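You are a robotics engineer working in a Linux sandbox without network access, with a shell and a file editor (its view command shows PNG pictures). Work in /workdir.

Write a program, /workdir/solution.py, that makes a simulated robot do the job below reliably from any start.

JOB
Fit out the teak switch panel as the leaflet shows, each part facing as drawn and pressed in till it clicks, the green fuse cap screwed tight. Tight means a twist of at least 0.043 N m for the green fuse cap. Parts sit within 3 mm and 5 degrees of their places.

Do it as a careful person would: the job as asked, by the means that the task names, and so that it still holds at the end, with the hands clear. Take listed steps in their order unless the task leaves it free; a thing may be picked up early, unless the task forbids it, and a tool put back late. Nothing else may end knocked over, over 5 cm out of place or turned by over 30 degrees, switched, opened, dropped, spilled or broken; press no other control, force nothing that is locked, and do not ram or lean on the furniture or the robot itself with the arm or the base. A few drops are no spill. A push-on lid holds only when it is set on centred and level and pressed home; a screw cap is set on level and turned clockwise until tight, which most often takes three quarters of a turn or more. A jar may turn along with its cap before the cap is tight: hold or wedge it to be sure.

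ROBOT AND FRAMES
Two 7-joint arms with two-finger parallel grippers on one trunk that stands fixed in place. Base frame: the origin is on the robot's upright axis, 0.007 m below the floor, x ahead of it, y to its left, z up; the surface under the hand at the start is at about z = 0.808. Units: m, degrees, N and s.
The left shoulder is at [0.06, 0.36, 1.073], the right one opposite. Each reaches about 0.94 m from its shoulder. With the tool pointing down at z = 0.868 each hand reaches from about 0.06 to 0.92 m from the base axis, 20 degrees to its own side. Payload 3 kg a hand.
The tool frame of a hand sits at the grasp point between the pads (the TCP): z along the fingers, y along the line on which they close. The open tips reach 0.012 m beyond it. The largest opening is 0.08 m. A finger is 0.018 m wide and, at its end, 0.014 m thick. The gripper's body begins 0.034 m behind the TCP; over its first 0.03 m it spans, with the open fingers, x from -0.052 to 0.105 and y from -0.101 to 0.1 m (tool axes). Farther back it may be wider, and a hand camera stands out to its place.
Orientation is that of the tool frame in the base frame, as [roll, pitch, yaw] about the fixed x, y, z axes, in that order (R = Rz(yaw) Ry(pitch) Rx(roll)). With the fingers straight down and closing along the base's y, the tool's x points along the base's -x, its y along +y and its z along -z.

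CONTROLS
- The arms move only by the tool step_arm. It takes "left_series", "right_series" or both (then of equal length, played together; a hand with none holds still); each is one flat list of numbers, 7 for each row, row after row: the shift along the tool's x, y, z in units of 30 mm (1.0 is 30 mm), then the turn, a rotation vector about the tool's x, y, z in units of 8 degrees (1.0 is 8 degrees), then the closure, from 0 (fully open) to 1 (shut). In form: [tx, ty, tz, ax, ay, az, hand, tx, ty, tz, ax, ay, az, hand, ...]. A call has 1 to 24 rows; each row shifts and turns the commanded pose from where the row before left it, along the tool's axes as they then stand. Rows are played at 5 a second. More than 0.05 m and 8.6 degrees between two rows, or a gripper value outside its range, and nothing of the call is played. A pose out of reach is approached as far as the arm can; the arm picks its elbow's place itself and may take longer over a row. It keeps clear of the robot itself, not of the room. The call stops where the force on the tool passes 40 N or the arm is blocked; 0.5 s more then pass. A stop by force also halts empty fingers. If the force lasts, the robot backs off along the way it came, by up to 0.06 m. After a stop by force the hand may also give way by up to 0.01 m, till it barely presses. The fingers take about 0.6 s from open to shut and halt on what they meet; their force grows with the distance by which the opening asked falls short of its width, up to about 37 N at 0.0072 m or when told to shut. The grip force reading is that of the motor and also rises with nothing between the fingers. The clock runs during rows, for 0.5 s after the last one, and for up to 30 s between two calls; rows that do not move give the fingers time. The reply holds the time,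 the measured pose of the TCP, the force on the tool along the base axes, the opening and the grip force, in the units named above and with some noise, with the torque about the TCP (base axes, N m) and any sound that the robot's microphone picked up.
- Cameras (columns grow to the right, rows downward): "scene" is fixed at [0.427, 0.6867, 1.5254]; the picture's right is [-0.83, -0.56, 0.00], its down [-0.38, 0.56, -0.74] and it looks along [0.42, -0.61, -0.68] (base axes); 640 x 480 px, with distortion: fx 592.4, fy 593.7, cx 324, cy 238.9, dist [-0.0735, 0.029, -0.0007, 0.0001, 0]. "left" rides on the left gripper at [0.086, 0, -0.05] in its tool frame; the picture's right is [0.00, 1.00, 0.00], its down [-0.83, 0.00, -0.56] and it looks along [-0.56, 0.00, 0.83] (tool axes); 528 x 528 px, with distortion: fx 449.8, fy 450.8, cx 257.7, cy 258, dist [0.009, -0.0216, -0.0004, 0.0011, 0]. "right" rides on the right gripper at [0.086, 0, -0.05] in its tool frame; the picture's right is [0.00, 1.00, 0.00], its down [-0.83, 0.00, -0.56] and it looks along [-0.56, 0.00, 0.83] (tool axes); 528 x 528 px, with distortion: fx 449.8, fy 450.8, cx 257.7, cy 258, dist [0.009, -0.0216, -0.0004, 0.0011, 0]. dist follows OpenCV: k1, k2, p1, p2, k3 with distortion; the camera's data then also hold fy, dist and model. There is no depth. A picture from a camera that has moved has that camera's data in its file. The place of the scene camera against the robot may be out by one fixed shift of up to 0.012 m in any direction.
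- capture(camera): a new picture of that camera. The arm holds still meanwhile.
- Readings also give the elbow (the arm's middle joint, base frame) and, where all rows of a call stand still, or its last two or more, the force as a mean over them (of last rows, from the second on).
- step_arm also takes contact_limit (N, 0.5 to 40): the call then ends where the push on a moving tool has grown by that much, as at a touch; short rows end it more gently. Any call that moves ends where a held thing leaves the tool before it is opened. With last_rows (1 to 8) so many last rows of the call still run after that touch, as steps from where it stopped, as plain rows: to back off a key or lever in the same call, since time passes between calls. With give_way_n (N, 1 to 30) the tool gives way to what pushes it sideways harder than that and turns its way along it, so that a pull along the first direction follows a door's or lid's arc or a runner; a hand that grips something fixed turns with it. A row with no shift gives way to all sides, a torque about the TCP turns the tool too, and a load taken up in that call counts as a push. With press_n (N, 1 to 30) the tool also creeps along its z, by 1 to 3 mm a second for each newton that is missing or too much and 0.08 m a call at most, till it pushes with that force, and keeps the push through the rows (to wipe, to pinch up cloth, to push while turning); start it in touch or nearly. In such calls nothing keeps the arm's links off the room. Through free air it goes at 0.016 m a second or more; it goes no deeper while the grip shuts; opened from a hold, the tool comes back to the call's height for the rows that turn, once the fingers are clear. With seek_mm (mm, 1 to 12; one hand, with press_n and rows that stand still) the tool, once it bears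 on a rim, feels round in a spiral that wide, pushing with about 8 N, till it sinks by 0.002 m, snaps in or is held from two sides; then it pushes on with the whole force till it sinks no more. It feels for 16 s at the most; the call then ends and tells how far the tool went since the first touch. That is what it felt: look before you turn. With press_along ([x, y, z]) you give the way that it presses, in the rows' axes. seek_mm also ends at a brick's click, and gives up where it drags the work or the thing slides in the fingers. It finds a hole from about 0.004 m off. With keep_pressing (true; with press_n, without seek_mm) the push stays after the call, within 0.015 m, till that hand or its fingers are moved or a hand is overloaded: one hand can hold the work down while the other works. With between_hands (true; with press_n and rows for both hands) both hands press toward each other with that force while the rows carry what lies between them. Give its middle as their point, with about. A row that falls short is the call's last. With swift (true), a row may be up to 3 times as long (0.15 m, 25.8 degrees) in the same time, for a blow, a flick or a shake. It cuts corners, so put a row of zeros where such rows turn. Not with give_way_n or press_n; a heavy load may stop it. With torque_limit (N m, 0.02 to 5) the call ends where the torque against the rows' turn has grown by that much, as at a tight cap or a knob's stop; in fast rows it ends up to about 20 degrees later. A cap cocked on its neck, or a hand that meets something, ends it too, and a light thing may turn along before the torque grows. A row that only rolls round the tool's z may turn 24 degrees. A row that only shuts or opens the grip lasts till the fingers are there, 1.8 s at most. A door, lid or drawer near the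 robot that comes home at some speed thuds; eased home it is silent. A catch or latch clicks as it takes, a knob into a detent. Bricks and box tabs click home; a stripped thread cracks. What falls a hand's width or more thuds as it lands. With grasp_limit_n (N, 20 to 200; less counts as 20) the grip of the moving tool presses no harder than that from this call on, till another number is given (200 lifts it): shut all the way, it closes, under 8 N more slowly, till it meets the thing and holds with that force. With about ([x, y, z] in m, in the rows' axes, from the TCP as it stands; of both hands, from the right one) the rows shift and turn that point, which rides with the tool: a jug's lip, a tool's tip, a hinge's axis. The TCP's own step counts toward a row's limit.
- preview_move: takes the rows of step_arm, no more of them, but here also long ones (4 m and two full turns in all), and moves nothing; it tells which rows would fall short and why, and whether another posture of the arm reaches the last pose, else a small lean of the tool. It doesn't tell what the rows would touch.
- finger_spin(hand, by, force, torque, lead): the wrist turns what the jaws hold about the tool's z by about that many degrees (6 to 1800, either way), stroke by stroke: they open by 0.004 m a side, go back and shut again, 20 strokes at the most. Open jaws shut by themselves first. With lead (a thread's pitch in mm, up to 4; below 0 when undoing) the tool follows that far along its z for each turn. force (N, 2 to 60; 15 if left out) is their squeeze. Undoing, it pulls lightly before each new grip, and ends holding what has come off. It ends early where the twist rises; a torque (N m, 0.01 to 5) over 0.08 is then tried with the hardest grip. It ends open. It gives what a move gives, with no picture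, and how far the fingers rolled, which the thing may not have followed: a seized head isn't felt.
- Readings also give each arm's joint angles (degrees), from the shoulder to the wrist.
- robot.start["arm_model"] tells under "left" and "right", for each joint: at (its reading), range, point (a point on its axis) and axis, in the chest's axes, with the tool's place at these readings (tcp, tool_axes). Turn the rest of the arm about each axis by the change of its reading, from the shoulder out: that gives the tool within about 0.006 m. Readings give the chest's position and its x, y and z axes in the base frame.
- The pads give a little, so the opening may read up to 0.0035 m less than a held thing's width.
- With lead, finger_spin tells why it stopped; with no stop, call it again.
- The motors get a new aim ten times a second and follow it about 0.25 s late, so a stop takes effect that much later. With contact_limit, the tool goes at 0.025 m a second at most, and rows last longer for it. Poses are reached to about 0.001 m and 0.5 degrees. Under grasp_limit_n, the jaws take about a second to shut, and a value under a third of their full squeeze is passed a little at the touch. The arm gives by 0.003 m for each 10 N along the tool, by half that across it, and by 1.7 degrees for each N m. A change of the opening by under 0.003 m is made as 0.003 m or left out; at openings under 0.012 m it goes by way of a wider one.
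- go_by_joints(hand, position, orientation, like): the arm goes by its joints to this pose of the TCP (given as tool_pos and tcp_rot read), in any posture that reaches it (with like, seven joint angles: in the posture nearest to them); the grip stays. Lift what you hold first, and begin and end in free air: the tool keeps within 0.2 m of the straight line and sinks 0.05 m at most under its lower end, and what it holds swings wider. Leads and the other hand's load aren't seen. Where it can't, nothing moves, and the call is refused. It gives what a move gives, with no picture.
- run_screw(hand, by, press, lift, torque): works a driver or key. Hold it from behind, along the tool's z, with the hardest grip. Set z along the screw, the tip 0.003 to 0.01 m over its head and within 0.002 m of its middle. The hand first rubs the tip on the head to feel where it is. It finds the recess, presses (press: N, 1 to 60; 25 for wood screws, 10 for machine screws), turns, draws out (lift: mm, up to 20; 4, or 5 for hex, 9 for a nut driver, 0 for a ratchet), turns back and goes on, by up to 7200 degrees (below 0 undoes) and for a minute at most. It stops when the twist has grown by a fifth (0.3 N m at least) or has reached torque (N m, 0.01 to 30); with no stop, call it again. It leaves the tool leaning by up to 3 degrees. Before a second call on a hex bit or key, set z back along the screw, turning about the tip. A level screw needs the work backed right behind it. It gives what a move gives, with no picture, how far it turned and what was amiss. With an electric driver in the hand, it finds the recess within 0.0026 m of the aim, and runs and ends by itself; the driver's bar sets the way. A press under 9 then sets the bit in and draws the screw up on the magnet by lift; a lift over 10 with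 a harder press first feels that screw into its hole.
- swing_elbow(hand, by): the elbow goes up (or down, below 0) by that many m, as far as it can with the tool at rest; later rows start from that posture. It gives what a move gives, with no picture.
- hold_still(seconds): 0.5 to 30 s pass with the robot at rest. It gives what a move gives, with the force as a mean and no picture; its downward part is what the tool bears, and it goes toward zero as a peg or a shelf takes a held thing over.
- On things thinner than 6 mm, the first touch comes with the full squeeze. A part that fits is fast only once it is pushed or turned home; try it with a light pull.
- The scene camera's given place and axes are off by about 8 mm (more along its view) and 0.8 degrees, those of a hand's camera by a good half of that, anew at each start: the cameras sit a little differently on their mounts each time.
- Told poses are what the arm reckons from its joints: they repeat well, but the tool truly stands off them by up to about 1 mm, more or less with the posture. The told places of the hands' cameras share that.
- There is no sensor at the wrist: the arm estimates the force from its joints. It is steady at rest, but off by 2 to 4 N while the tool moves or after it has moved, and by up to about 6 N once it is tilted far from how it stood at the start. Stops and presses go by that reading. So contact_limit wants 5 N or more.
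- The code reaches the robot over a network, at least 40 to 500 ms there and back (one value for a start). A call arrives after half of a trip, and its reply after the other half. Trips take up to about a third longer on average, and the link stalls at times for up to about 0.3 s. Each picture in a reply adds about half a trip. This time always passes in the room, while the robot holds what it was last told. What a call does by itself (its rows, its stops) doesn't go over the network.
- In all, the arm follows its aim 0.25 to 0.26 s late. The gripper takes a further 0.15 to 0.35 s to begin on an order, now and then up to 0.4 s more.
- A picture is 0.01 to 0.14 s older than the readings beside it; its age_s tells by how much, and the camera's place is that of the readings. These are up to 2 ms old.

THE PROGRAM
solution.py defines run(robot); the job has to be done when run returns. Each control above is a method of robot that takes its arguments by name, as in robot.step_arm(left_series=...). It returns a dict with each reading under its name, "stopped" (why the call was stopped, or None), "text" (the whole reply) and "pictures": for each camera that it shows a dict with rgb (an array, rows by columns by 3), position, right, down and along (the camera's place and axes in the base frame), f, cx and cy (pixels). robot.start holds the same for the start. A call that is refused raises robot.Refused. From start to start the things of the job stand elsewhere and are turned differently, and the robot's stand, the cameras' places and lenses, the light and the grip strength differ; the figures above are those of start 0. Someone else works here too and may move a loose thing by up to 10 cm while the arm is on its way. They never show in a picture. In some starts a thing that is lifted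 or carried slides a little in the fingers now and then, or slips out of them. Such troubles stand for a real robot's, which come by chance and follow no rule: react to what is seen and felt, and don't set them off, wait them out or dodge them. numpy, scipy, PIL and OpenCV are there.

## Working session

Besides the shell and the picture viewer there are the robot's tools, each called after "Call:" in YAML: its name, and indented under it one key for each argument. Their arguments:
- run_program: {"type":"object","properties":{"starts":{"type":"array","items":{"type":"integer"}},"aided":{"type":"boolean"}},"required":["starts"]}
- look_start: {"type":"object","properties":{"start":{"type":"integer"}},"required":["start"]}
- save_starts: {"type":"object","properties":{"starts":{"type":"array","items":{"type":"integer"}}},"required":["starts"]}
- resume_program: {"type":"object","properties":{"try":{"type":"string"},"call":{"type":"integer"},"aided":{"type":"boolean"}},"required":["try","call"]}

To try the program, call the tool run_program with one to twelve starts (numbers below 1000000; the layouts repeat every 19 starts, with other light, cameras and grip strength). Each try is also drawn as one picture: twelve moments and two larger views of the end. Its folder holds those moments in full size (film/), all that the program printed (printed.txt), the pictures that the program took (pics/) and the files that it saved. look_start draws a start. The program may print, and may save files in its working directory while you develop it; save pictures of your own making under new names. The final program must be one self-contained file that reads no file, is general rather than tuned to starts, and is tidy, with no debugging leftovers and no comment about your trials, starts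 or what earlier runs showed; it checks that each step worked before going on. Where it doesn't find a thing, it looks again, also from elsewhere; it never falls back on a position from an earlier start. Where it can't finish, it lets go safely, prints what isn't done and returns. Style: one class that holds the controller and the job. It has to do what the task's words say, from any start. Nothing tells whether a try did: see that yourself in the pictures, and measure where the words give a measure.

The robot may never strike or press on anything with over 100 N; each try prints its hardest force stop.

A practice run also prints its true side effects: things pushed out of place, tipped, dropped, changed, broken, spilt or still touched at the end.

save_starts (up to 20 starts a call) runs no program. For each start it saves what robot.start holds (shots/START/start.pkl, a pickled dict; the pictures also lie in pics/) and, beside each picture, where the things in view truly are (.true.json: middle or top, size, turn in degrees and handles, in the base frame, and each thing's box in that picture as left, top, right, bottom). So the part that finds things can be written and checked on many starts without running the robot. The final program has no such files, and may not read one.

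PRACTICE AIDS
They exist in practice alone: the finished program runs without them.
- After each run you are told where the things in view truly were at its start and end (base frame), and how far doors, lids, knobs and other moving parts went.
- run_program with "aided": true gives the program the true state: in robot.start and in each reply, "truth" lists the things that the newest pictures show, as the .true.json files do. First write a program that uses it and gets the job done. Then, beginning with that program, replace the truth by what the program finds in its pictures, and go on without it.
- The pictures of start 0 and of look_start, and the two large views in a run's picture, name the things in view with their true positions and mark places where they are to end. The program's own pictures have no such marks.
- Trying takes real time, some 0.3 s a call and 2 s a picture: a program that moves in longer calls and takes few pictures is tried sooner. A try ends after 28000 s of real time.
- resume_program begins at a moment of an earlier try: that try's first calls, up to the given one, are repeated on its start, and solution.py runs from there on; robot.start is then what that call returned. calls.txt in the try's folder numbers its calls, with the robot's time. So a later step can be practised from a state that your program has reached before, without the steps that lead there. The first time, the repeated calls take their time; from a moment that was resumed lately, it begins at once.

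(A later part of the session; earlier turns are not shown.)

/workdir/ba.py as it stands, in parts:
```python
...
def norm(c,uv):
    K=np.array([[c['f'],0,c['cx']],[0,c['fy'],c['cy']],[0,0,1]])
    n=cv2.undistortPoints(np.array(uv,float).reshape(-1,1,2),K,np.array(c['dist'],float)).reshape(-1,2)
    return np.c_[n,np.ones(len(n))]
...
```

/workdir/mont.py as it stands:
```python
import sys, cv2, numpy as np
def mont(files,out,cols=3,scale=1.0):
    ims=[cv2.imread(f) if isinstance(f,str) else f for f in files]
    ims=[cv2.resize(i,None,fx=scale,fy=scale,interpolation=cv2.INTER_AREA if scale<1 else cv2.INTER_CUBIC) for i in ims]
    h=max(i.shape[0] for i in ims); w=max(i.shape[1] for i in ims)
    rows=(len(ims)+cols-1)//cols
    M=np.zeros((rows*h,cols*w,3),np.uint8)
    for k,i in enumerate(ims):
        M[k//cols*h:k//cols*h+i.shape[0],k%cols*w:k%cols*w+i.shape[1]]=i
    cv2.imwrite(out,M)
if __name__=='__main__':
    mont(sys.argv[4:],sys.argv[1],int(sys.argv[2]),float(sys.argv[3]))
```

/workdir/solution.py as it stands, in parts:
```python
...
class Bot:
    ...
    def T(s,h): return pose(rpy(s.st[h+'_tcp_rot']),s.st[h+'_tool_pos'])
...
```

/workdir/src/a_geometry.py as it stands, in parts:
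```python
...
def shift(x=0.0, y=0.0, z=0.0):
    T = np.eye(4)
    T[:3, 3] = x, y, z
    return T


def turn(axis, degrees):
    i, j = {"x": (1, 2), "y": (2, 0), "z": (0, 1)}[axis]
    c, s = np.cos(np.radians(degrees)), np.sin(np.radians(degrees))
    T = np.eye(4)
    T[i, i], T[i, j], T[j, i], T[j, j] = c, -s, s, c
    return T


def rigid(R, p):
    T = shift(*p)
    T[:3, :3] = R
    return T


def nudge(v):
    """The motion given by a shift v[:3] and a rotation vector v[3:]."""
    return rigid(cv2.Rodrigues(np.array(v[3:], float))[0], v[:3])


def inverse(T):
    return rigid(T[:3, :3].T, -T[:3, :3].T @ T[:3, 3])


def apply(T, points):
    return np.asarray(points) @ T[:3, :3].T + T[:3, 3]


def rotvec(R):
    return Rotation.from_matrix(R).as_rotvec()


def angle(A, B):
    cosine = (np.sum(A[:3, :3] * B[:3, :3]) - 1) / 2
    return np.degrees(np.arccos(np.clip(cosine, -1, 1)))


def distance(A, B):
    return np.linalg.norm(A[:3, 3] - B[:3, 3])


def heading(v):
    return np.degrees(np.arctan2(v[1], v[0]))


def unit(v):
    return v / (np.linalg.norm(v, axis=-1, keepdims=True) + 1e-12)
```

View /workdir/v/a.png

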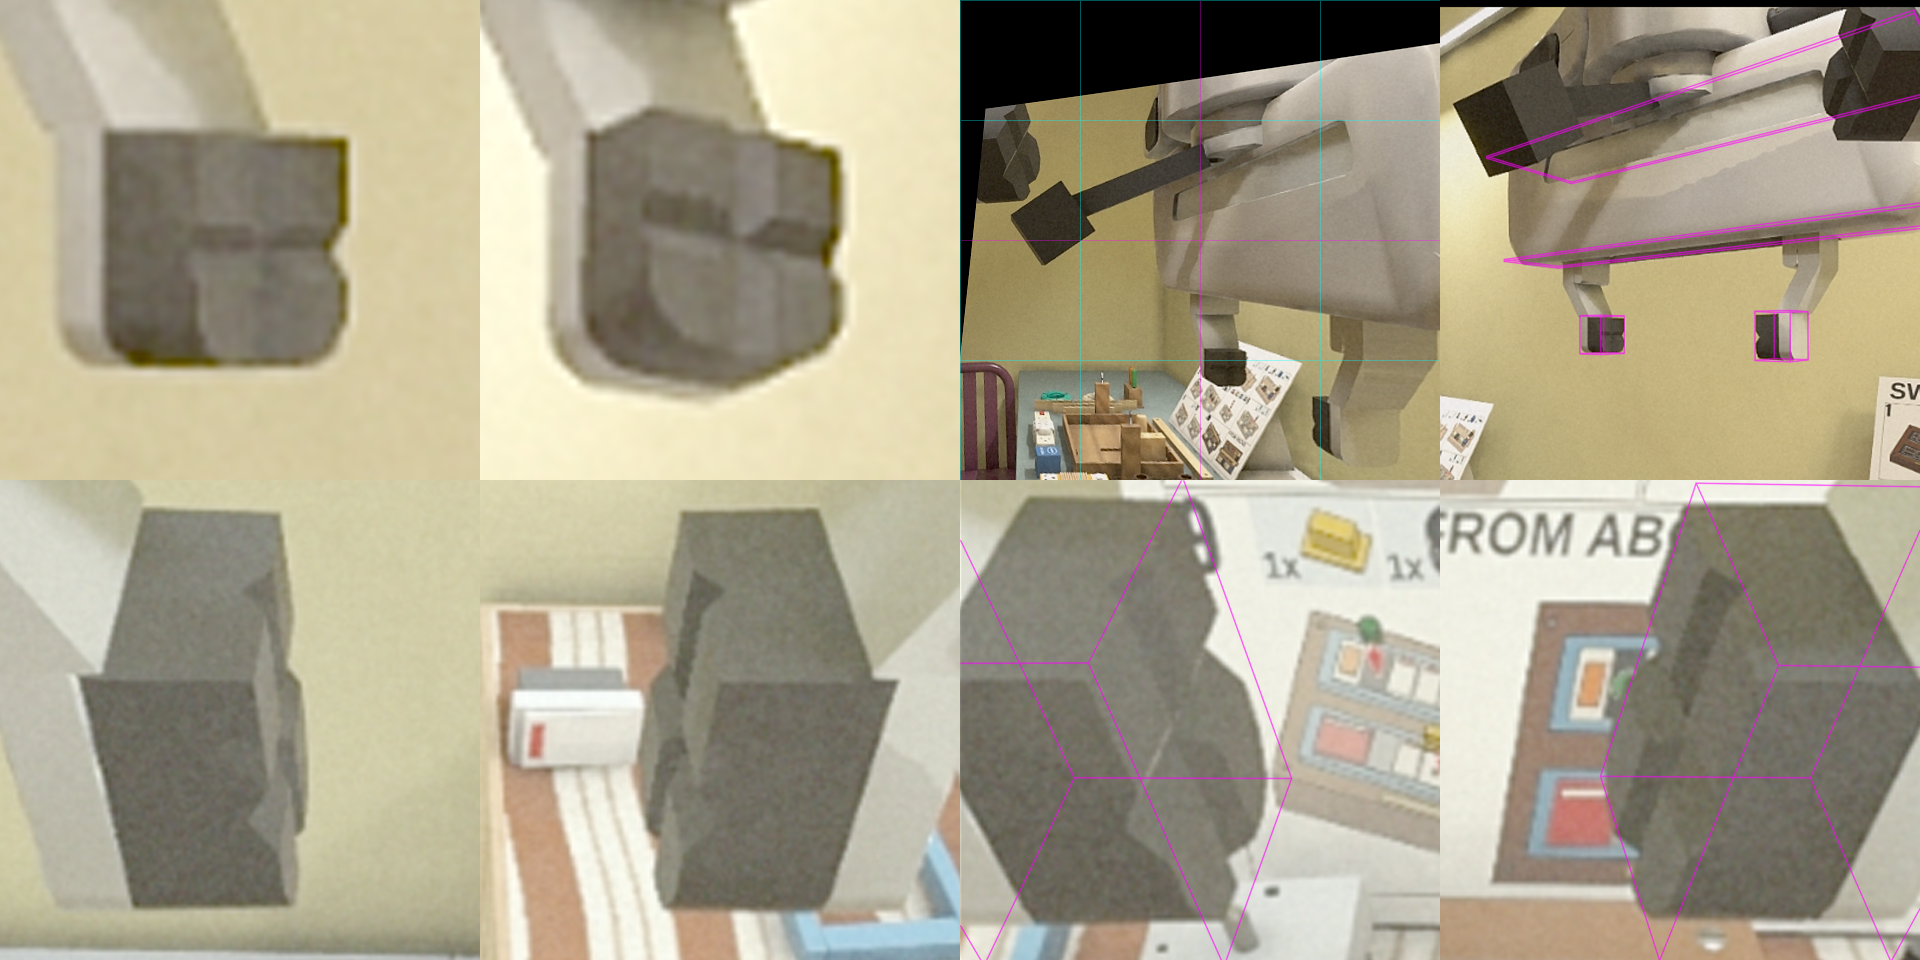

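```bash
cd /workdir
cat > src/b_shapes.py <<'E'
# Shapes, drawn in millimetres. A part's z points out of the panel and its x to the far side;
# its origin lies on the face that bears on the seat.

def rectangle(length, width, x=0.0, y=0.0):
    return np.array([[-1, -1], [1, -1], [1, 1], [-1, 1]]) * [length / 2, width / 2] + [x, y]


def circle(diameter, x=0.0, y=0.0):
    a = np.linspace(0, 2 * np.pi, 24 if diameter > 10 else 12, endpoint=False)
    return np.c_[np.cos(a), np.sin(a)] * diameter / 2 + [x, y]


def lifted(outline, z):
    """An outline at a height, which may be a function of x."""
    return np.c_[outline, z(outline[:, 0]) if callable(z) else np.full(len(outline), z)] * MM


def prism(paint, outline, bottom, top):
    low, high = lifted(outline, bottom), lifted(outline, top)
    sides = [np.array([low[i - 1], low[i], high[i], high[i - 1]]) for i in range(len(low))]
    return Record(paint=paint, faces=[high, low[::-1]] + sides)


def decal(paint, outline, z):
    return Record(paint=paint, faces=[lifted(outline, z)])


def plane_of(face):
    normal = unit(np.cross(face[1] - face[0], face[2] - face[1]) / MM ** 2)
    return np.r_[normal, -normal @ face[0]]


def depth(planes, points):
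    """How far points lie outside a convex solid; below zero inside."""
    return (points @ planes[:, :3].T + planes[:, 3]).max(-1)


def border_of(face):
    outward = unit(np.cross(np.roll(face, -1, 0) - face, plane_of(face)[:3]))
    return np.c_[outward, -(outward * face).sum(1)]


def spread(low, high, step):
    count = max(1, round((high - low) / step))
    return low + (np.arange(count) + 0.5) * (high - low) / count


def dots_on(face, step):
    u = unit(face[1] - face[0])
    axes = np.array([u, np.cross(plane_of(face)[:3], u)])
    flat = (face - face[0]) @ axes.T
    ranges = [spread(low, high, step) for low, high in zip(flat.min(0), flat.max(0))]
    dots = np.array(list(itertools.product(*ranges))) @ axes + face[0]
    return dots[depth(border_of(face), dots) < 0]


def shape(*pieces, step=1.5):
    """Convex pieces and decals, sampled along their edges and over their faces."""
    solids = [p for p in pieces if len(p.faces) > 1]
    hulls = [np.array([plane_of(face) for face in p.faces]) for p in solids]
    edges, dots = [], []
    for number, piece in enumerate(pieces):
        sides = {}
        for face in piece.faces:
            normal = plane_of(face)[:3]
            for a, b in zip(face, np.roll(face, -1, 0)):
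                sides.setdefault(frozenset((tuple(a), tuple(b))), [a, b]).append(normal)
            on_face = dots_on(face, step * MM * (2.5 if len(piece.faces) > 1 else 1.5))
            for (cover,) in (p.faces for p in pieces[number + 1:] if len(p.faces) == 1):
                apart = np.abs(depth(plane_of(cover)[None], on_face)) > 0.3 * MM
                on_face = on_face[apart | (depth(border_of(cover), on_face) > MM)]
            dots += [np.r_[dot, normal, number] for dot in on_face]
        for a, b, *normals in sides.values():
            for t in spread(0, 1, step * MM / np.linalg.norm(b - a)):
                edges.append(np.r_[a + t * (b - a), unit(b - a), normals[0], normals[-1], number])
    edges, dots = np.array(edges), np.array(dots)
    for hull in hulls:
        edges = edges[depth(hull, edges[:, :3]) > -0.05 * MM]
        dots = dots[depth(hull, dots[:, :3] + 0.1 * MM * dots[:, 3:6]) > 0]
    corners = np.vstack([face for p in solids for face in p.faces[:2]])
    paints = np.array([list(PAINTS).index(p.paint) for p in pieces])
    low, high = corners.min(0), corners.max(0)
    return Record(
        hulls=hulls, corners=corners, low=low, high=high, middle=(low + high) / 2,
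        radius=np.linalg.norm(high - low) / 2,
        edge=edges[:, :3], edge_way=edges[:, 3:6], edge_faces=edges[:, 6:12].reshape(-1, 2, 3),
        edge_paint=paints[edges[:, 12].astype(int)],
        dot=dots[:, :3], dot_normal=dots[:, 3:6], dot_paint=paints[dots[:, 6].astype(int)],
        dot_piece=dots[:, 6].astype(int))


def module(paint, width, *details):
    return shape(prism("body", rectangle(38, width - 4), -22, 0),
                 prism(paint, rectangle(45, width), 0, 11), *details)


def rocker(x):
    return 12.7 + x * 1.5 / 19


def dial_dot(number):
    a = np.radians(100 - 50 * number)
    return decal("hole", circle(1.6 + 0.6 * number, 18 * np.cos(a), 18 * np.sin(a)), 11)


PAINTS = dict.fromkeys(["body", "white", "grey", "silver", "black", "hole", "red", "orange", "blue", "sky",
          "green", "yellow", "teak", "beech", "cream", "tan", "rust"])

SHAPES = {
    "pilot lamp": module("white", 22, prism("orange", rectangle(28, 14), 11, 13)),
    "fuse holder": module("black", 22, decal("hole", circle(6), 10.8)),
    "switch": module("white", 22, prism("white", rectangle(38, 19), 10, rocker),
                     decal("red", rectangle(5, 14, 14.5), rocker)),
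    "blank": module("grey", 22),
    "bell push": module("blue", 22, prism("white", circle(15), 11, 14)),
    "regulator": module("silver", 45, prism("grey", circle(5), 11, 20), *map(dial_dot, range(5))),
    "main switch": module("red", 45, prism("red", rectangle(38, 42), 10, rocker),
                          decal("white", rectangle(5, 36.5, 14.5), rocker)),
    "socket": module("white", 45, decal("hole", circle(6.5, 12), 10.8),
                     decal("hole", circle(5, -5.5, 9.5), 10.8),
                     decal("hole", circle(5, -5.5, -9.5), 10.8)),
    "cover frame": shape(*(prism("sky", rectangle(7, 208, x), 0, 10) for x in (-26.5, 26.5)),
                         *(prism("sky", rectangle(46, 11.5, 0, y), 0, 10) for y in (-98.25, 98.25)),
                         step=3),
    "socket guard": shape(prism("yellow", rectangle(22, 32), 0, 3),
                          prism("yellow", rectangle(11.5, 21.5), 3, 15.6),
                          *(prism("yellow", circle(4.2, 0, y), -8, 0) for y in (-9.5, 9.5)), step=1),
    "knob": shape(prism("black", circle(26.3), 0.3, 15.7), step=1),
    "fuse cap": shape(prism("green", circle(18.2), 0.2, 15.8), prism("grey", circle(5), -7.6, 0.2),
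                      step=0.8),
}

# The leaflet: the two rows from left to right, the far row first.
ROWS = {42.5: ["pilot lamp", "fuse holder", "switch", "switch", "switch", "switch", "regulator"],
        -42.5: ["main switch", "blank", "switch", "socket", "switch", "bell push"]}
WIDE = ("regulator", "main switch", "socket")
NARROW = ("pilot lamp", "fuse holder", "switch", "blank", "bell push")
PITCH = 23
PANEL_HEIGHT = 45.7 * MM


def slots():
    """Each module's name and the middle and width of its slot, in the leaflet's order."""
    for x, names in ROWS.items():
        y = 4 * PITCH
        for name in names:
            width = PITCH * (2 if name in WIDE else 1)
            yield name, x, y - width / 2, width - 4
            y -= width


PANEL = shape(prism("teak", rectangle(185, 250), -45.7, -0.6),
              decal("yellow", rectangle(10, 60, -83), -0.4),
              *(decal("body", rectangle(56, 204, x), 0) for x in ROWS),
              *(decal("hole", rectangle(38.8, width, x, y), 0) for _, x, y, width in slots()), step=3)
BLOCK = shape(prism("beech", rectangle(100, 40, 30), -13, 0), decal("hole", circle(7), 0),
              decal("hole", circle(6, 40.5), 0), decal("hole", circle(6, 59.5), 0), step=2)


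E
cat > src/c_vision.py <<'E'
# Pictures.

def project(view, points):
    """The pixels of points, and whether they fall inside the picture."""
    p = (points - view.pose[:3, 3]) @ view.pose[:3, :3]
    z = np.maximum(p[..., 2], 0.01)
    x, y = np.clip(p[..., 0] / z, -1, 1), np.clip(p[..., 1] / z, -1, 1)
    k1, k2, p1, p2, k3 = view.dist
    r = x * x + y * y
    gain = 1 + r * (k1 + r * (k2 + r * k3))
    u = view.fx * (x * gain + 2 * p1 * x * y + p2 * (r + 2 * x * x)) + view.cx
    v = view.fy * (y * gain + 2 * p2 * x * y + p1 * (r + 2 * y * y)) + view.cy
    rows, columns = view.rgb.shape[:2]
    inside = (z > 0.01) & (u > 2) & (u < columns - 3) & (v > 2) & (v < rows - 3)
    return np.stack([u, v], -1), inside


def sample(image, pixels):
    grid = pixels.reshape(-1, pixels.shape[-2], 2).astype(np.float32)
    values = cv2.remap(image, grid, None, cv2.INTER_LINEAR, borderMode=cv2.BORDER_REPLICATE)
    return values.reshape(pixels.shape[:-1] + image.shape[2:])


def hidden(points, eye, things):
    """Which points are covered, as seen from the eye, by any of the (shape, pose) pairs."""
    covered = np.zeros(len(points), bool)
    for form, pose in things:
        back = inverse(pose)
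        p, e = apply(back, points), apply(back, eye)
        off = np.linalg.norm(np.cross(form.middle - e, unit(p - e)), axis=1)
        near = np.flatnonzero(off < form.radius)
        for planes in form.hulls if len(near) else ():
            start = p[near] @ planes[:, :3].T + planes[:, 3] + 0.25 * MM
            slope = (e - p[near]) @ planes[:, :3].T + 1e-12
            t = -start / slope
            covered[near] |= np.where(slope < 0, t, 0).max(1) < np.where(slope > 0, t, 1).min(1)
    return covered


def visible_edges(form, pose, view, others):
    """Edge points in sight, their pixels, and the picture normals that point off the piece."""
    eye = view.pose[:3, 3]
    sight = unit(apply(inverse(pose), eye) - form.edge)
    facing = np.einsum("nfk,nk->nf", form.edge_faces, sight) > 0
    fold = np.einsum("nk,nk->n", form.edge_faces[:, 0], form.edge_faces[:, 1])
    rounded = (fold > 0.8) & (fold < 0.999)
    points = apply(pose, form.edge)
    pixels, inside = project(view, points)
    index = np.flatnonzero(inside & facing.any(1) & ~(rounded & facing.all(1)))
    index = index[~hidden(points[index], eye, [(form, pose), *view.fingers, *others])]
    ahead = points[index] + 0.2 * MM * form.edge_way[index] @ pose[:3, :3].T
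    way = unit(project(view, ahead)[0] - pixels[index]) * np.where(facing[index, :1], 1, -1)
    return index, points[index], pixels[index], np.c_[-way[:, 1], way[:, 0]]


def edge_candidates(view, pixels, normals, reach, paints):
    """Offsets and strengths of the colour steps along each normal."""
    offsets = np.arange(-reach - 3, reach + 4.0)
    line = pixels[:, None] + offsets[:, None] * normals[:, None]
    along = np.c_[normals[:, 1], -normals[:, 0]][:, None]
    colours = sum(sample(view.rgb, line + k * along) for k in (-1.5, 0, 1.5)) / 3
    change = colours[:, 2:] - colours[:, :-2]
    change = np.linalg.norm(change - 0.4 * change.mean(-1, keepdims=True), axis=-1)
    before, here, after = change[:, 1:-3], change[:, 2:-2], change[:, 3:-1]
    peak = (here > before) & (here >= after)
    fine = 0.5 * (after - before) / np.where(peak, 2 * here - before - after + 1e-6, np.inf)
    contrast = here / (colours[:, 3:-3].mean(-1) + 40)
    strength = peak * contrast ** 2 / (contrast ** 2 + 0.07 ** 2)
    return offsets[3:-3] + fine, strength


def fit(form, pose, views, freedom, others=(), axes=None, reaches=(4, 1.5), expected=None):
    """Pulls a shape's edges onto the pictures' edges.

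    freedom holds how far the shape may lie from where it is expected, in mm along and in degrees
    about the given axes. The result tells the pose, the share of edge points that found an edge,
    how many were in sight, and how sharply each of the six directions was measured.
    """
    scale = np.r_[np.full(3, MM), np.full(3, np.radians(1))]
    prior = np.diag(1 / np.maximum(freedom, 1e-3) ** 2)
    axes = shift(*apply(pose, form.middle)) if axes is None else axes
    expected = pose if expected is None else expected
    result = Record(pose=pose, support=0.0, seen=0, sharpness=np.zeros((6, 6)))
    for reach in reaches:
        gone = inverse(axes) @ pose @ inverse(expected) @ axes
        gone = np.r_[gone[:3, 3], rotvec(gone[:3, :3])] / scale
        lines = []
        for view in views:
            index, points, pixels, normals = visible_edges(form, pose, view, others)
            if len(index) < 8:
                continue
            moves = [np.broadcast_to(a, points.shape) for a in axes[:3, :3].T]
            moves += [np.cross(a, points - axes[:3, 3]) for a in axes[:3, :3].T]
            moved = project(view, points + np.array(moves) * scale[:, None, None] / 10)[0]
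            slopes = 10 * ((moved - pixels) * normals).sum(-1).T
            span = reach * MM * view.fx / np.linalg.norm(points.mean(0) - view.pose[:3, 3])
            span = max(span, 2.5)
            found = edge_candidates(view, pixels, normals, int(span + 2), form.edge_paint[index])
            lines.append((slopes, span, *found))
        if not lines:
            break
        step = np.zeros(6)
        for share in np.linspace(1, 0, 8):
            sharpness, pull, support = np.zeros((6, 6)), np.zeros(6), []
            for slopes, span, offsets, strength in lines:
                width = 0.8 * (span / 1.6) ** share
                nearness = np.exp(-0.5 * ((offsets - (slopes @ step)[:, None]) / width) ** 2)
                weight = strength * nearness
                support.append(weight.max(1))
                weight /= (weight.sum(1, keepdims=True) + 0.25) * 6 * width ** 2
                sharpness += slopes.T @ (slopes * weight.sum(1)[:, None])
                pull += slopes.T @ (weight * offsets).sum(1)
            step = np.linalg.solve(sharpness + prior, pull - prior @ gone)
        pose = axes @ nudge(step * scale) @ inverse(axes) @ pose
        support = np.concatenate(support)
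        result = Record(pose=pose, support=support.mean(), seen=len(support), sharpness=sharpness)
    return result


def ground_grid(frame, x_range, y_range, step):
    """Points that cover a rectangle of a frame's xy plane."""
    x, y = np.meshgrid(np.arange(*x_range, step), np.arange(*y_range, step), indexing="ij")
    return apply(frame, np.stack([x, y, 0 * x], -1))


def stamp(points, weights, step):
    """A correlation kernel that holds weights at the given xy offsets."""
    cells = np.round(points[:, :2] / step).astype(int)
    half = np.abs(cells).max(0)
    kernel = np.zeros(2 * half + 1, np.float32)
    np.add.at(kernel, tuple((cells + half).T), weights)
    return kernel


def spot_panel(view, heights):
    """Searches a picture for two grey rims set in teak, and fits the panel there."""
    up = PANEL.dot_normal[:, 2] > 0.9
    teak, rim = (up & (PANEL.dot_paint == list(PAINTS).index(p)) for p in ("teak", "body"))
    weights = teak / teak.sum() - rim / rim.sum()
    redness = np.clip(np.log((view.rgb[..., 0] + 8) / (view.rgb[..., 1] + 8)), 0, 0.4) - 0.2
    guesses = []
    for z in heights:
        grid = ground_grid(shift(z=z), (0.35, 1.1), (-0.5, 0.5), 3 * MM)
        pixels, inside = project(view, grid)
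        plan = cv2.blur(sample(redness, pixels) * inside, (2, 2))
        for yaw in range(-30, 31, 3):
            kernel = stamp(apply(turn("z", yaw), PANEL.dot), weights, 3 * MM)
            score = cv2.filter2D(plan, -1, kernel, borderType=cv2.BORDER_CONSTANT)
            best = np.unravel_index(score.argmax(), score.shape)
            guesses.append((score[best], shift(*grid[best]) @ turn("z", yaw)))
    guesses.sort(key=lambda guess: -guess[0])
    fits = [fit(PANEL, pose, [view], [15, 15, 15, 1, 1, 4], reaches=(8, 5, 2)) for _, pose in guesses[:4]]
    return max(fits, key=lambda found: found.support)


E
cat > dev.py <<'E'
import glob,pickle,time,json,sys
for f in sorted(glob.glob('/workdir/src/*.py')): exec(compile(open(f).read(),f,'exec'))
from mont import mont
np.set_printoptions(precision=3,suppress=True,linewidth=170)
def draw(view,things,im=None,others=(),s=1):
    if im is None: im=cv2.resize((255*(np.clip(view.rgb[...,::-1],0,255)/255)**.8).astype(np.uint8),None,fx=s,fy=s,interpolation=cv2.INTER_CUBIC)
    for form,pose in things:
        i,p,px,n=visible_edges(form,pose,view,others)
        for a in (px+.5)*s-.5: cv2.circle(im,tuple((a*16).round().astype(int)),8,(255,0,255),-1,cv2.LINE_AA,4)
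    return im
def flip(im): return im[::-1,::-1].copy()
E
python3 - <<'E'
from dev import *
FING=shape(prism('black',rectangle(19,16,0,7),-40,12.5),step=10)
def mk(c,T):
    return Record(pose=rigid(np.array([c['right'],c['down'],c['along']]).T,c['position']),rgb=cv2.GaussianBlur(c['rgb'].astype(np.float32),(0,0),.7),fx=c['f'],fy=c['fy'],cx=c['cx'],cy=c['cy'],dist=c['dist'],fingers=[(FING,T@turn('z',a)@shift(y=.04)) for a in (0,180)])
I=[]
for s in range(39):
    d=pickle.load(open(f'shots/{s}/start.pkl','rb'))
    v=mk(d['pictures']['right'],rigid(np.diag([-1,1,-1.]),d['right_tool_pos']))
    t=time.time(); r=spot_panel(v,np.arange(.80,.89,.02))
    print(s,r.pose[:3,3],'%.1f'%heading(r.pose[:,0]),'%.2f'%r.support,r.seen,'%.1fs'%(time.time()-t))
    I.append(flip(draw(v,[(PANEL,r.pose)])))
mont(I[:8],'v/a.png',4,.9)
E
```

```text
0 [0.753 0.032 0.858] -0.5 0.84 1238 0.5s
1 [0.701 0.022 0.853] 3.1 0.80 1158 0.5s
2 [ 0.698 -0.036  0.857] -3.6 0.84 1257 0.5s
3 [ 0.74  -0.05   0.859] -0.7 0.86 1238 0.5s
4 [ 0.715 -0.057  0.845] -5.9 0.85 1318 0.5s
5 [0.755 0.003 0.844] -0.7 0.82 1339 0.5s
6 [ 0.75  -0.055  0.845] -0.8 0.82 1339 0.5s
7 [ 0.714 -0.08   0.842] -6.1 0.82 1372 0.5s
8 [0.75  0.091 0.836] 4.6 0.86 1121 0.5s
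9 [0.735 0.056 0.846] 2.6 0.79 932 0.5s
10 [0.754 0.007 0.854] -3.0 0.80 1309 0.5s
11 [ 0.746 -0.049  0.843] -0.9 0.79 1333 0.5s
12 [ 0.72  -0.065  0.84 ] -5.2 0.86 1216 0.5s
13 [ 0.721 -0.11   0.845] -6.3 0.79 1258 0.5s
14 [ 0.718 -0.058  0.849] -4.0 0.85 1065 0.5s
15 [ 0.708 -0.018  0.846] -2.0 0.86 1221 0.5s
16 [ 0.713 -0.03   0.841] -1.0 0.76 1343 0.5s
17 [0.723 0.038 0.847] -6.1 0.80 1219 0.5s
18 [ 0.735 -0.005  0.851] -0.6 0.84 1339 0.5s
19 [0.747 0.04  0.851] -0.0 0.86 1339 0.5s
20 [0.706 0.018 0.843] 2.5 0.83 1245 0.5s
21 [ 0.695 -0.03   0.86 ] -3.5 0.75 1148 0.5s
22 [ 0.74  -0.052  0.849] -1.2 0.85 1277 0.5s
23 [ 0.708 -0.058  0.838] -5.6 0.86 1339 0.5s
24 [0.754 0.007 0.829] -0.2 0.84 893 0.5s
25 [ 0.743 -0.058  0.847] 0.4 0.79 1060 0.5s
26 [ 0.715 -0.081  0.856] -5.7 0.80 1356 0.5s
27 [0.696 0.035 0.864] 4.8 0.83 1297 0.5s
28 [0.729 0.054 0.847] 3.3 0.82 1339 0.5s
29 [0.75  0.01  0.852] -2.9 0.80 1338 0.5s
30 [ 0.737 -0.056  0.85 ] -1.6 0.83 1068 0.5s
31 [ 0.717 -0.063  0.836] -4.7 0.81 1126 0.5s
32 [ 0.716 -0.11   0.84 ] -6.6 0.81 1321 0.5s
33 [0.729 0.04  0.838] -4.2 0.84 1013 0.5s
34 [ 0.708 -0.021  0.836] -1.6 0.82 1231 0.4s
35 [ 0.723 -0.025  0.853] -0.8 0.81 1212 0.4s
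36 [0.709 0.044 0.85 ] -5.7 0.83 530 0.3s
37 [ 0.742 -0.     0.847] -0.7 0.77 1106 0.4s
38 [0.756 0.034 0.842] 0.0 0.82 1101 0.4s
```

View /workdir/v/a.png

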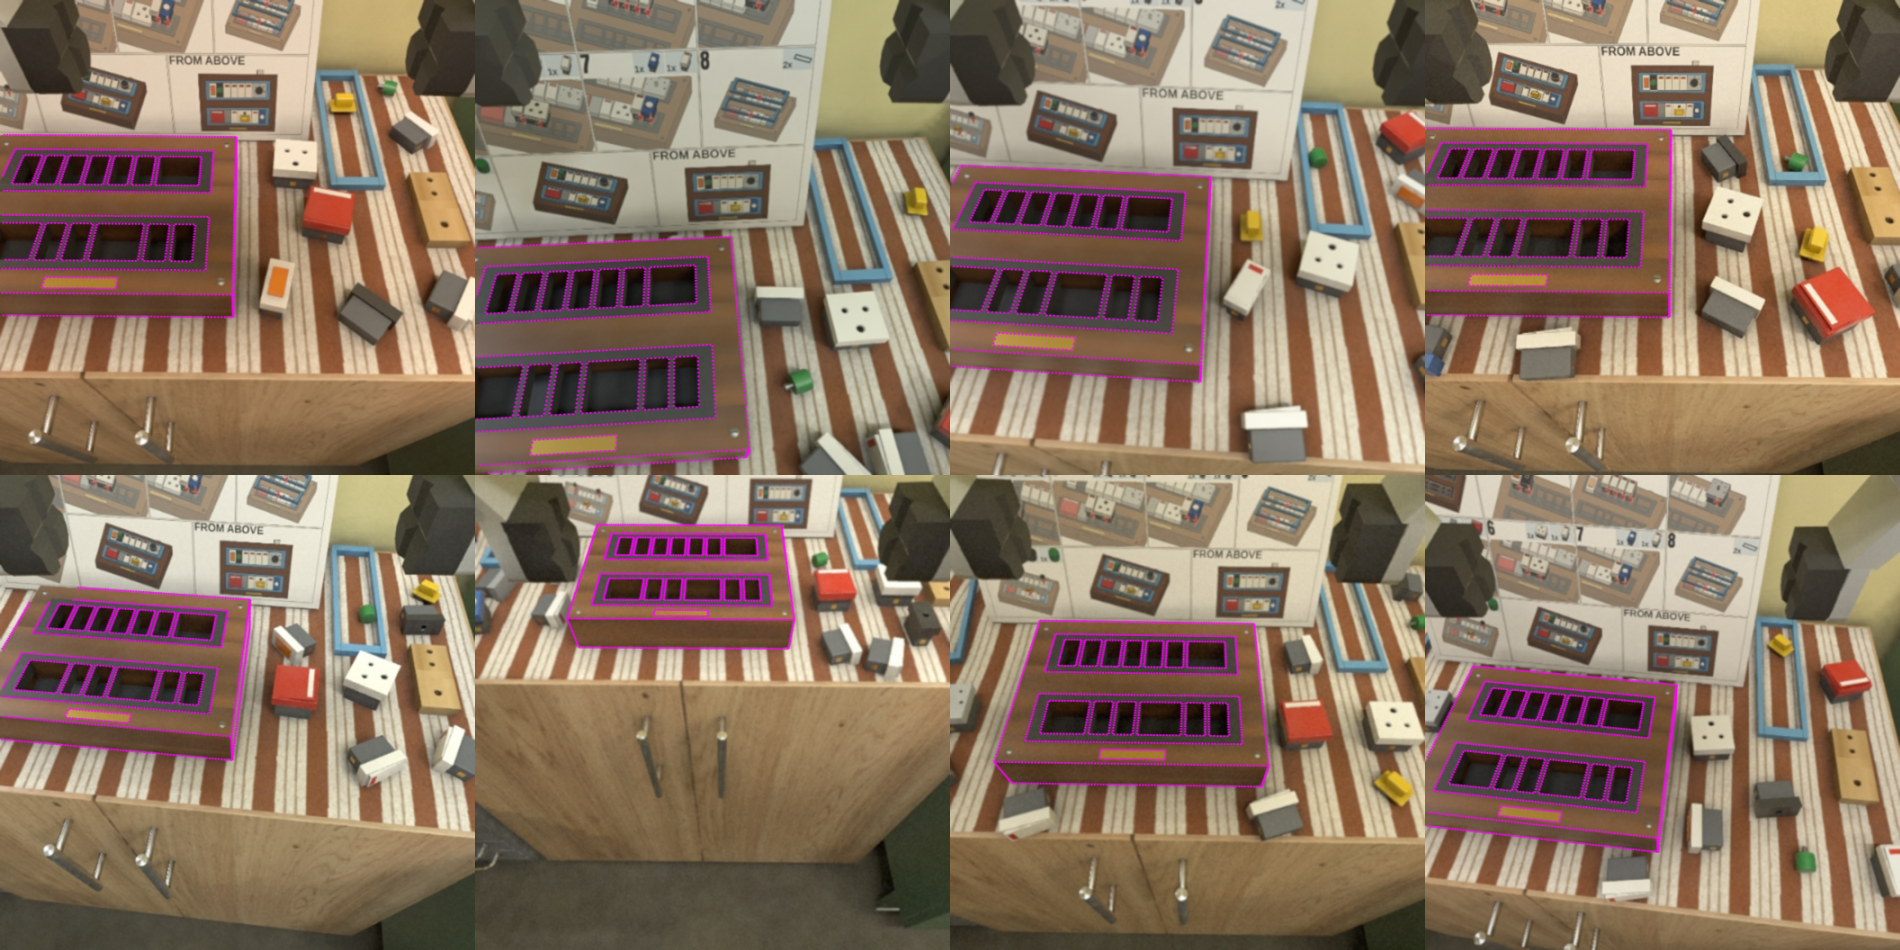

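```bash
cd /workdir; cat > src/d_arm.py <<'E'
# The arms and hands.

HANDS = {"left": 1, "right": -1}
DOWN = np.diag([-1.0, 1.0, -1.0, 1.0])
OPEN = 0.08
UPPER_ARM, FOREARM, FOREARM_CRANK, WRIST_OFFSET, TOOL_LENGTH = 0.3266, 0.3928, 0.2116, 0.088, 0.207
SPIN_RANGE = (-209, 119)
FINGER = shape(prism("black", rectangle(19, 15.5, 0, 7.6), -8, 12.3),
               prism("white", rectangle(21, 22, 0, 16), -40, -8), step=10)


def posture(hand, shoulder, poses):
    """How the arm stands, elbow up, at each tool pose: spare reach, wrist bend and wrist spin."""
    z = poses[:, :3, 2]
    flange = poses[:, :3, 3] - TOOL_LENGTH * z
    back = shoulder - flange
    under = unit(back - (back * z).sum(1, keepdims=True) * z)
    for _ in range(6):
        side = unit(back - (back * z).sum(1, keepdims=True) * z)
        wrist = flange + WRIST_OFFSET * side
        length = np.linalg.norm(shoulder - wrist, axis=1, keepdims=True)
        line = (shoulder - wrist) / length
        cosine = (FOREARM ** 2 + length ** 2 - UPPER_ARM ** 2) / (2 * FOREARM * length)
        rise = np.arccos(np.clip(cosine, -1, 1)) + FOREARM_CRANK
        back = np.cos(rise) * line + np.sin(rise) * unit([0, 0, 1] - line[:, 2:] * line)
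    bend = np.degrees(np.arccos(-(back * z).sum(1))) * np.sign((side * under).sum(1))
    spin = HANDS[hand] * heading(np.einsum("nk,nkj->jn", side, poses[:, :3, :2]))
    return Record(spare=UPPER_ARM + FOREARM - length[:, 0], bend=bend, spin=(spin + 225) % 360 - 225,
                  wrist=wrist, back=back)


def lean(degrees, toward):
    """The turn that swings a downward tool's tip toward a compass direction."""
    return turn("z", toward) @ turn("y", -degrees) @ turn("z", -toward)


def lean_and_yaw(pose):
    z = pose[:3, 2]
    swing = lean(np.degrees(np.arccos(np.clip(-z[2], -1, 1))), heading(z))
    return rotvec(swing[:3, :3]), heading(-(swing.T @ pose)[:, 0])


def straight(start, goal, stride=0.04, sweep=7.5):
    """Evenly spaced poses after start, up to goal."""
    count = int(max(distance(start, goal) / stride, angle(start, goal) / sweep)) + 1
    spin = rotvec(start[:3, :3].T @ goal[:3, :3])
    way = goal[:3, 3] - start[:3, 3]
    return [shift(*way * t) @ start @ nudge(np.r_[0, 0, 0, spin * t])
            for t in np.arange(1, count + 1) / count]


def row(start, goal, opening):
    step = inverse(start) @ goal
    return [*step[:3, 3] / 0.03, *np.degrees(rotvec(step[:3, :3])) / 8, 1 - opening / OPEN]


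E
cat > exp4.py <<'E'
import pickle
def campose(c):
    U,_,V=np.linalg.svd(np.array([c['right'],c['down'],c['along']]).T)
    return rigid(U@V,c['position'])
class B:
    def __init__(s,robot):
        s.r=robot; s.st=robot.start; s.shots=[]
        s.sh={h:np.array([0.06,0.36*k,1.073]) for h,k in HANDS.items()}
        s.cmd={h:s.T(h) for h in HANDS}; s.op={h:OPEN for h in HANDS}
        s.mount={h:inverse(s.T(h))@campose(s.st['pictures'][h]) for h in HANDS}
    def T(s,h): return rigid(Rotation.from_euler('xyz',s.st[h+'_tcp_rot'],degrees=True).as_matrix(),s.st[h+'_tool_pos'])
    def play(s,h,poses,**k):
        for i in range(0,len(poses),24):
            P=[s.cmd[h]]+poses[i:i+24]
            s.st=s.r.step_arm(**{h+'_series':[float(v) for a,b in zip(P,P[1:]) for v in row(a,b,s.op[h])]},**k)
            s.cmd[h]=P[-1]
            if s.st['stopped']: print('STOP',s.st['stopped']); s.cmd[h]=s.T(h); break
        E=s.T(h); p=posture(h,s.sh[h],poses[-1][None])
        print(h,np.round((E[:3,3]-poses[-1][:3,3])*1000,1),np.round(np.degrees(rotvec(E[:3,:3]@poses[-1][:3,:3].T)),2),s.st[h+'_force'],s.st[h+'_joint angles'],'%.3f %.0f %.0f'%(p.spare[0],p.bend[0],p.spin[0]),[l for l in s.st['text'].split('\n') if not l.startswith(('left','right','chest','clock','stops so'))])
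    def sweep(s,h,A,Bp):
        sp=posture(h,s.sh[h],np.array([A,Bp])).spin
        (la,ya),(lb,yb)=lean_and_yaw(A),lean_and_yaw(Bp)
        want=HANDS[h]*(sp[1]-sp[0])+heading(Bp[:3,3]-s.sh[h])-heading(A[:3,3]-s.sh[h])
        d=(yb-ya-want+180)%360-180+want
        n=int(max(distance(A,Bp)/.04,np.hypot(d,np.degrees(np.linalg.norm(lb-la)))/7))+1
        return [shift(*(A[:3,3]*(1-t)+Bp[:3,3]*t))@nudge(np.r_[0,0,0,la*(1-t)+lb*t])@turn('z',ya+d*t)@DOWN for t in np.arange(1,n+1)/n]
    def go(s,h,T): s.play(h,s.sweep(h,s.cmd[h],T)+[T]*2)
    def aim(s,h,R,p,d):
        c=R@s.mount[h]; return shift(*(np.array(p)-c[:3,2]*d-c[:3,3]))@R
    def shot(s,h,tag=''):
        r=s.r.capture(camera=h); c=dict(r['pictures'][h]); c.update(tag=tag,hand=h,T=campose(c)@inverse(s.mount[h]),opening=s.st[h+'_opening'],truth=r.get('truth'))
        s.shots.append(c)
        return Record(pose=campose(c),rgb=cv2.GaussianBlur(c['rgb'].astype(np.float32),(0,0),.7),fx=c['f'],fy=c['fy'],cx=c['cx'],cy=c['cy'],dist=c['dist'],fingers=[(FINGER,c['T']@turn('z',a)@shift(y=c['opening']/2)) for a in (0,180)])
def run(robot):
    b=B(robot)
    home={h:shift(.45,.38*k,1.08)@DOWN for h,k in HANDS.items()}
    b.go('left',home['left'])
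    b.go('right',shift(.56,-.03,1.1)@DOWN)
    P=spot_panel(b.shot('right','find'),np.arange(.80,.89,.02)).pose
    P=shift(*P[:3,3])@turn('z',heading(P[:,0])); py=heading(P[:,0])
    for h in ('right','left'):
        k=HANDS[h]; az=heading(P[:3,3]-b.sh[h])
        for yaw,tilt,d in ((0,20,.27),(70,8,.26),(0,0,.24),(-70,8,.26),(-150,30,.25)):
            b.go(h,b.aim(h,lean(tilt,az)@turn('z',az+k*yaw)@DOWN,apply(P,[-.015,0,0]),d)); b.shot(h,'cal')
        for x,y,yaw,tilt,d in ((.07,.29,-170,32,.31),(.07,.27,-70,12,.33),(.15,.3,0,0,.33),(.05,.33,60,5,.34),(-.04,.3,0,-15,.32)):
            b.go(h,b.aim(h,lean(tilt,py)@turn('z',py+k*yaw)@DOWN,apply(P,[x,k*y,-.045]),d)); b.shot(h,'sur')
        b.go(h,home[h])
    pickle.dump(b.shots,open('shots.pkl','wb'))
    if TEST:
        h='right'; T=shift(.72,-.05,.95)@turn('z',90)@DOWN; b.go(h,T)
        for i in range(3): b.play(h,[T]*2)
        for name,D in (('x',shift(.0003,0,0)),('y',shift(0,.0003,0)),('yaw',T@turn('z',.15)@inverse(T))):
            print(name)
            for sg in (1,1,1,1,-1,-1,-1,-1):
                T=(D if sg>0 else inverse(D))@T; b.play(h,[T]*2)
E
(cat src/*.py exp4.py; echo TEST=1) > solution.py
```

```text
(no output)
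```

Call:
run_program:
  starts: [0]
  aided: true

```text
start 0: the program ran to its end; ended at 112 s after 73 calls; force stops 0; side effects: none; picture: runs/007_start0/film.png
truly, at the start (base frame, m): pilot lamp module middle [0.673, -0.128, 0.824], turned -103.0 degrees; fuse holder module middle [0.652, -0.207, 0.818], turned 139.0 degrees; white switch module middle [0.654, 0.212, 0.825], turned -101.0 degrees; white switch module middle [0.653, 0.279, 0.818], turned 36.0 degrees; white switch module middle [0.741, 0.376, 0.818], turned 94.0 degrees; white switch module middle [0.724, 0.326, 0.818], turned 51.0 degrees; fan regulator module middle [0.773, 0.205, 0.828], turned -85.0 degrees; red main switch module middle [0.756, -0.182, 0.825], turned -104.0 degrees; grey blank module middle [0.78, 0.274, 0.818], turned 179.0 degrees; white switch module middle [0.885, -0.3, 0.818], turned 124.0 degrees; socket module middle [0.825, -0.154, 0.823], turned 85.0 degrees; white switch module middle [0.669, -0.288, 0.818], turned 55.0 degrees; blue bell push module middle [0.912, 0.377, 0.818], turned -152.0 degrees; blue cover frame middle [0.91, 0.297, 0.812], turned 0.0 degrees; blue cover frame middle [0.909, -0.223, 0.812], turned 0.0 degrees; green fuse cap middle [0.975, -0.286, 0.816], turned -110.0 degrees
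truly, at the end (base frame, m): pilot lamp module middle [0.673, -0.128, 0.824], turned -103.0 degrees; fuse holder module middle [0.652, -0.207, 0.818], turned 139.0 degrees; white switch module middle [0.654, 0.212, 0.825], turned -101.0 degrees; white switch module middle [0.653, 0.279, 0.818], turned 36.0 degrees; white switch module middle [0.741, 0.376, 0.818], turned 94.0 degrees; white switch module middle [0.724, 0.326, 0.818], turned 51.0 degrees; fan regulator module middle [0.773, 0.205, 0.828], turned -85.0 degrees; red main switch module middle [0.756, -0.182, 0.825], turned -104.0 degrees; grey blank module middle [0.78, 0.274, 0.818], turned 179.0 degrees; socket module middle [0.825, -0.154, 0.823], turned 85.0 degrees; white switch module middle [0.669, -0.288, 0.818], turned 55.0 degrees; blue bell push module middle [0.912, 0.377, 0.818], turned -152.0 degrees; blue cover frame middle [0.91, 0.297, 0.812], turned 0.0 degrees; blue cover frame middle [0.909, -0.223, 0.812], turned 0.0 degrees; green fuse cap middle [0.975, -0.286, 0.816], turned -110.0 degrees; black regulator knob middle [0.831, 0.37, 0.815], turned -160.0 degrees
[16.8, 40.2, 11.4, 78.1, -8.2, 62.7, -60.5] 0.072 62 -65 []
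right [0.3 0.8 0.4] [-0.1  0.2 -0.1] [0.7, -2.1, -1.1] [16.8, 40.3, 11.4, 77.9, -8.2, 62.9, -60.5] 0.072 62 -65 []
right [0.6 0.7 0.4] [-0.1  0.2 -0.1] [0.7, -2.0, -1.2] [16.8, 40.3, 11.4, 77.9, -8.2, 62.9, -60.5] 0.072 62 -65 []
right [0.9 0.7 0.4] [-0.1  0.2 -0.1] [0.6, -2.0, -1.1] [16.8, 40.3, 11.4, 77.9, -8.2, 62.9, -60.5] 0.072 62 -65 []
right [0.3 0.5 0.2] [-0.1  0.2 -0.1] [-0.9, -1.1, -1.6] [16.8, 40.1, 11.4, 78.2, -8.2, 62.7, -60.5] 0.072 62 -65 []
right [0.6 0.5 0.2] [-0.1  0.2 -0.1] [-0.9, -1.1, -1.6] [16.8, 40.1, 11.4, 78.2, -8.2, 62.7, -60.5] 0.073 62 -65 []
y
right [0.6 0.2 0.2] [-0.1  0.2 -0.1] [-0.9, -1.1, -1.6] [16.8, 40.1, 11.4, 78.2, -8.2, 62.7, -60.5] 0.073 62 -65 []
right [0.3 0.5 0.2] [-0.1  0.2 -0.1] [0.6, -1.8, -1.8] [16.8, 40.1, 11.4, 78.3, -8.2, 62.7, -60.4] 0.072 62 -65 []
right [0.3 0.2 0.2] [-0.1  0.2 -0.1] [0.6, -1.8, -1.8] [16.8, 40.1, 11.4, 78.3, -8.2, 62.7, -60.4] 0.072 62 -65 []
right [0.9 0.6 0.2] [-0.1  0.2 -0.1] [-1.3, -1.7, -1.3] [16.9, 40.3, 11.4, 77.9, -8.2, 62.8, -60.4] 0.072 62 -65 []
right [0.9 0.9 0.2] [-0.1  0.2 -0.1] [-1.2, -1.6, -1.4] [16.9, 40.3, 11.4, 77.9, -8.2, 62.8, -60.4] 0.072 62 -65 []
right [0.1 0.7 0.3] [-0.1  0.2 -0.1] [0.6, -1.8, -1.2] [16.8, 40.1, 11.4, 78.3, -8.2, 62.7, -60.4] 0.072 62 -65 []
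right [0.1 1.  0.3] [-0.1  0.2 -0.1] [0.5, -1.8, -1.2] [16.8, 40.1, 11.4, 78.3, -8.2, 62.7, -60.4] 0.073 62 -65 []
right [0.6 0.2 0.2] [-0.1  0.2 -0.1] [1.7, -2.6, -2.3] [16.8, 40.1, 11.4, 78.2, -8.2, 62.7, -60.5] 0.073 62 -65 []
yaw
right [0.6 0.3 0.2] [-0.1   0.2   0.05] [1.7, -2.7, -2.4] [16.8, 40.1, 11.4, 78.2, -8.2, 62.7, -60.5] 0.073 62 -65 []
right [0.6 0.3 0.2] [-0.1  0.2  0.2] [1.7, -2.5, -2.4] [16.8, 40.1, 11.4, 78.2, -8.2, 62.7, -60.5] 0.073 62 -65 []
right [0.6 0.3 0.2] [-0.1   0.2  -0.15] [0.7, -1.0, -1.9] [16.8, 40.1, 11.3, 78.2, -8.1, 62.7, -60.0] 0.073 62 -64 []
right [0.6 0.3 0.2] [-0.1  0.2 -0. ] [0.7, -0.9, -2.0] [16.8, 40.1, 11.3, 78.2, -8.2, 62.7, -60.0] 0.073 62 -64 []
right [0.6 0.3 0.2] [-0.1   0.2  -0.15] [0.6, -0.9, -1.9] [16.8, 40.1, 11.3, 78.2, -8.2, 62.7, -60.0] 0.073 62 -64 []
right [0.6 0.3 0.2] [-0.1  0.2 -0.3] [0.5, -1.0, -1.9] [16.8, 40.1, 11.3, 78.2, -8.2, 62.7, -60.0] 0.073 62 -65 []
right [0.6 0.3 0.2] [-0.1   0.2   0.05] [-0.4, -0.2, -2.2] [16.8, 40.1, 11.4, 78.2, -8.2, 62.7, -60.5] 0.073 62 -65 []
right [0.6 0.3 0.2] [-0.1  0.2 -0.1] [-0.4, -0.2, -2.2] [16.8, 40.1, 11.4, 78.2, -8.2, 62.7, -60.5] 0.073 62 -65 []
```

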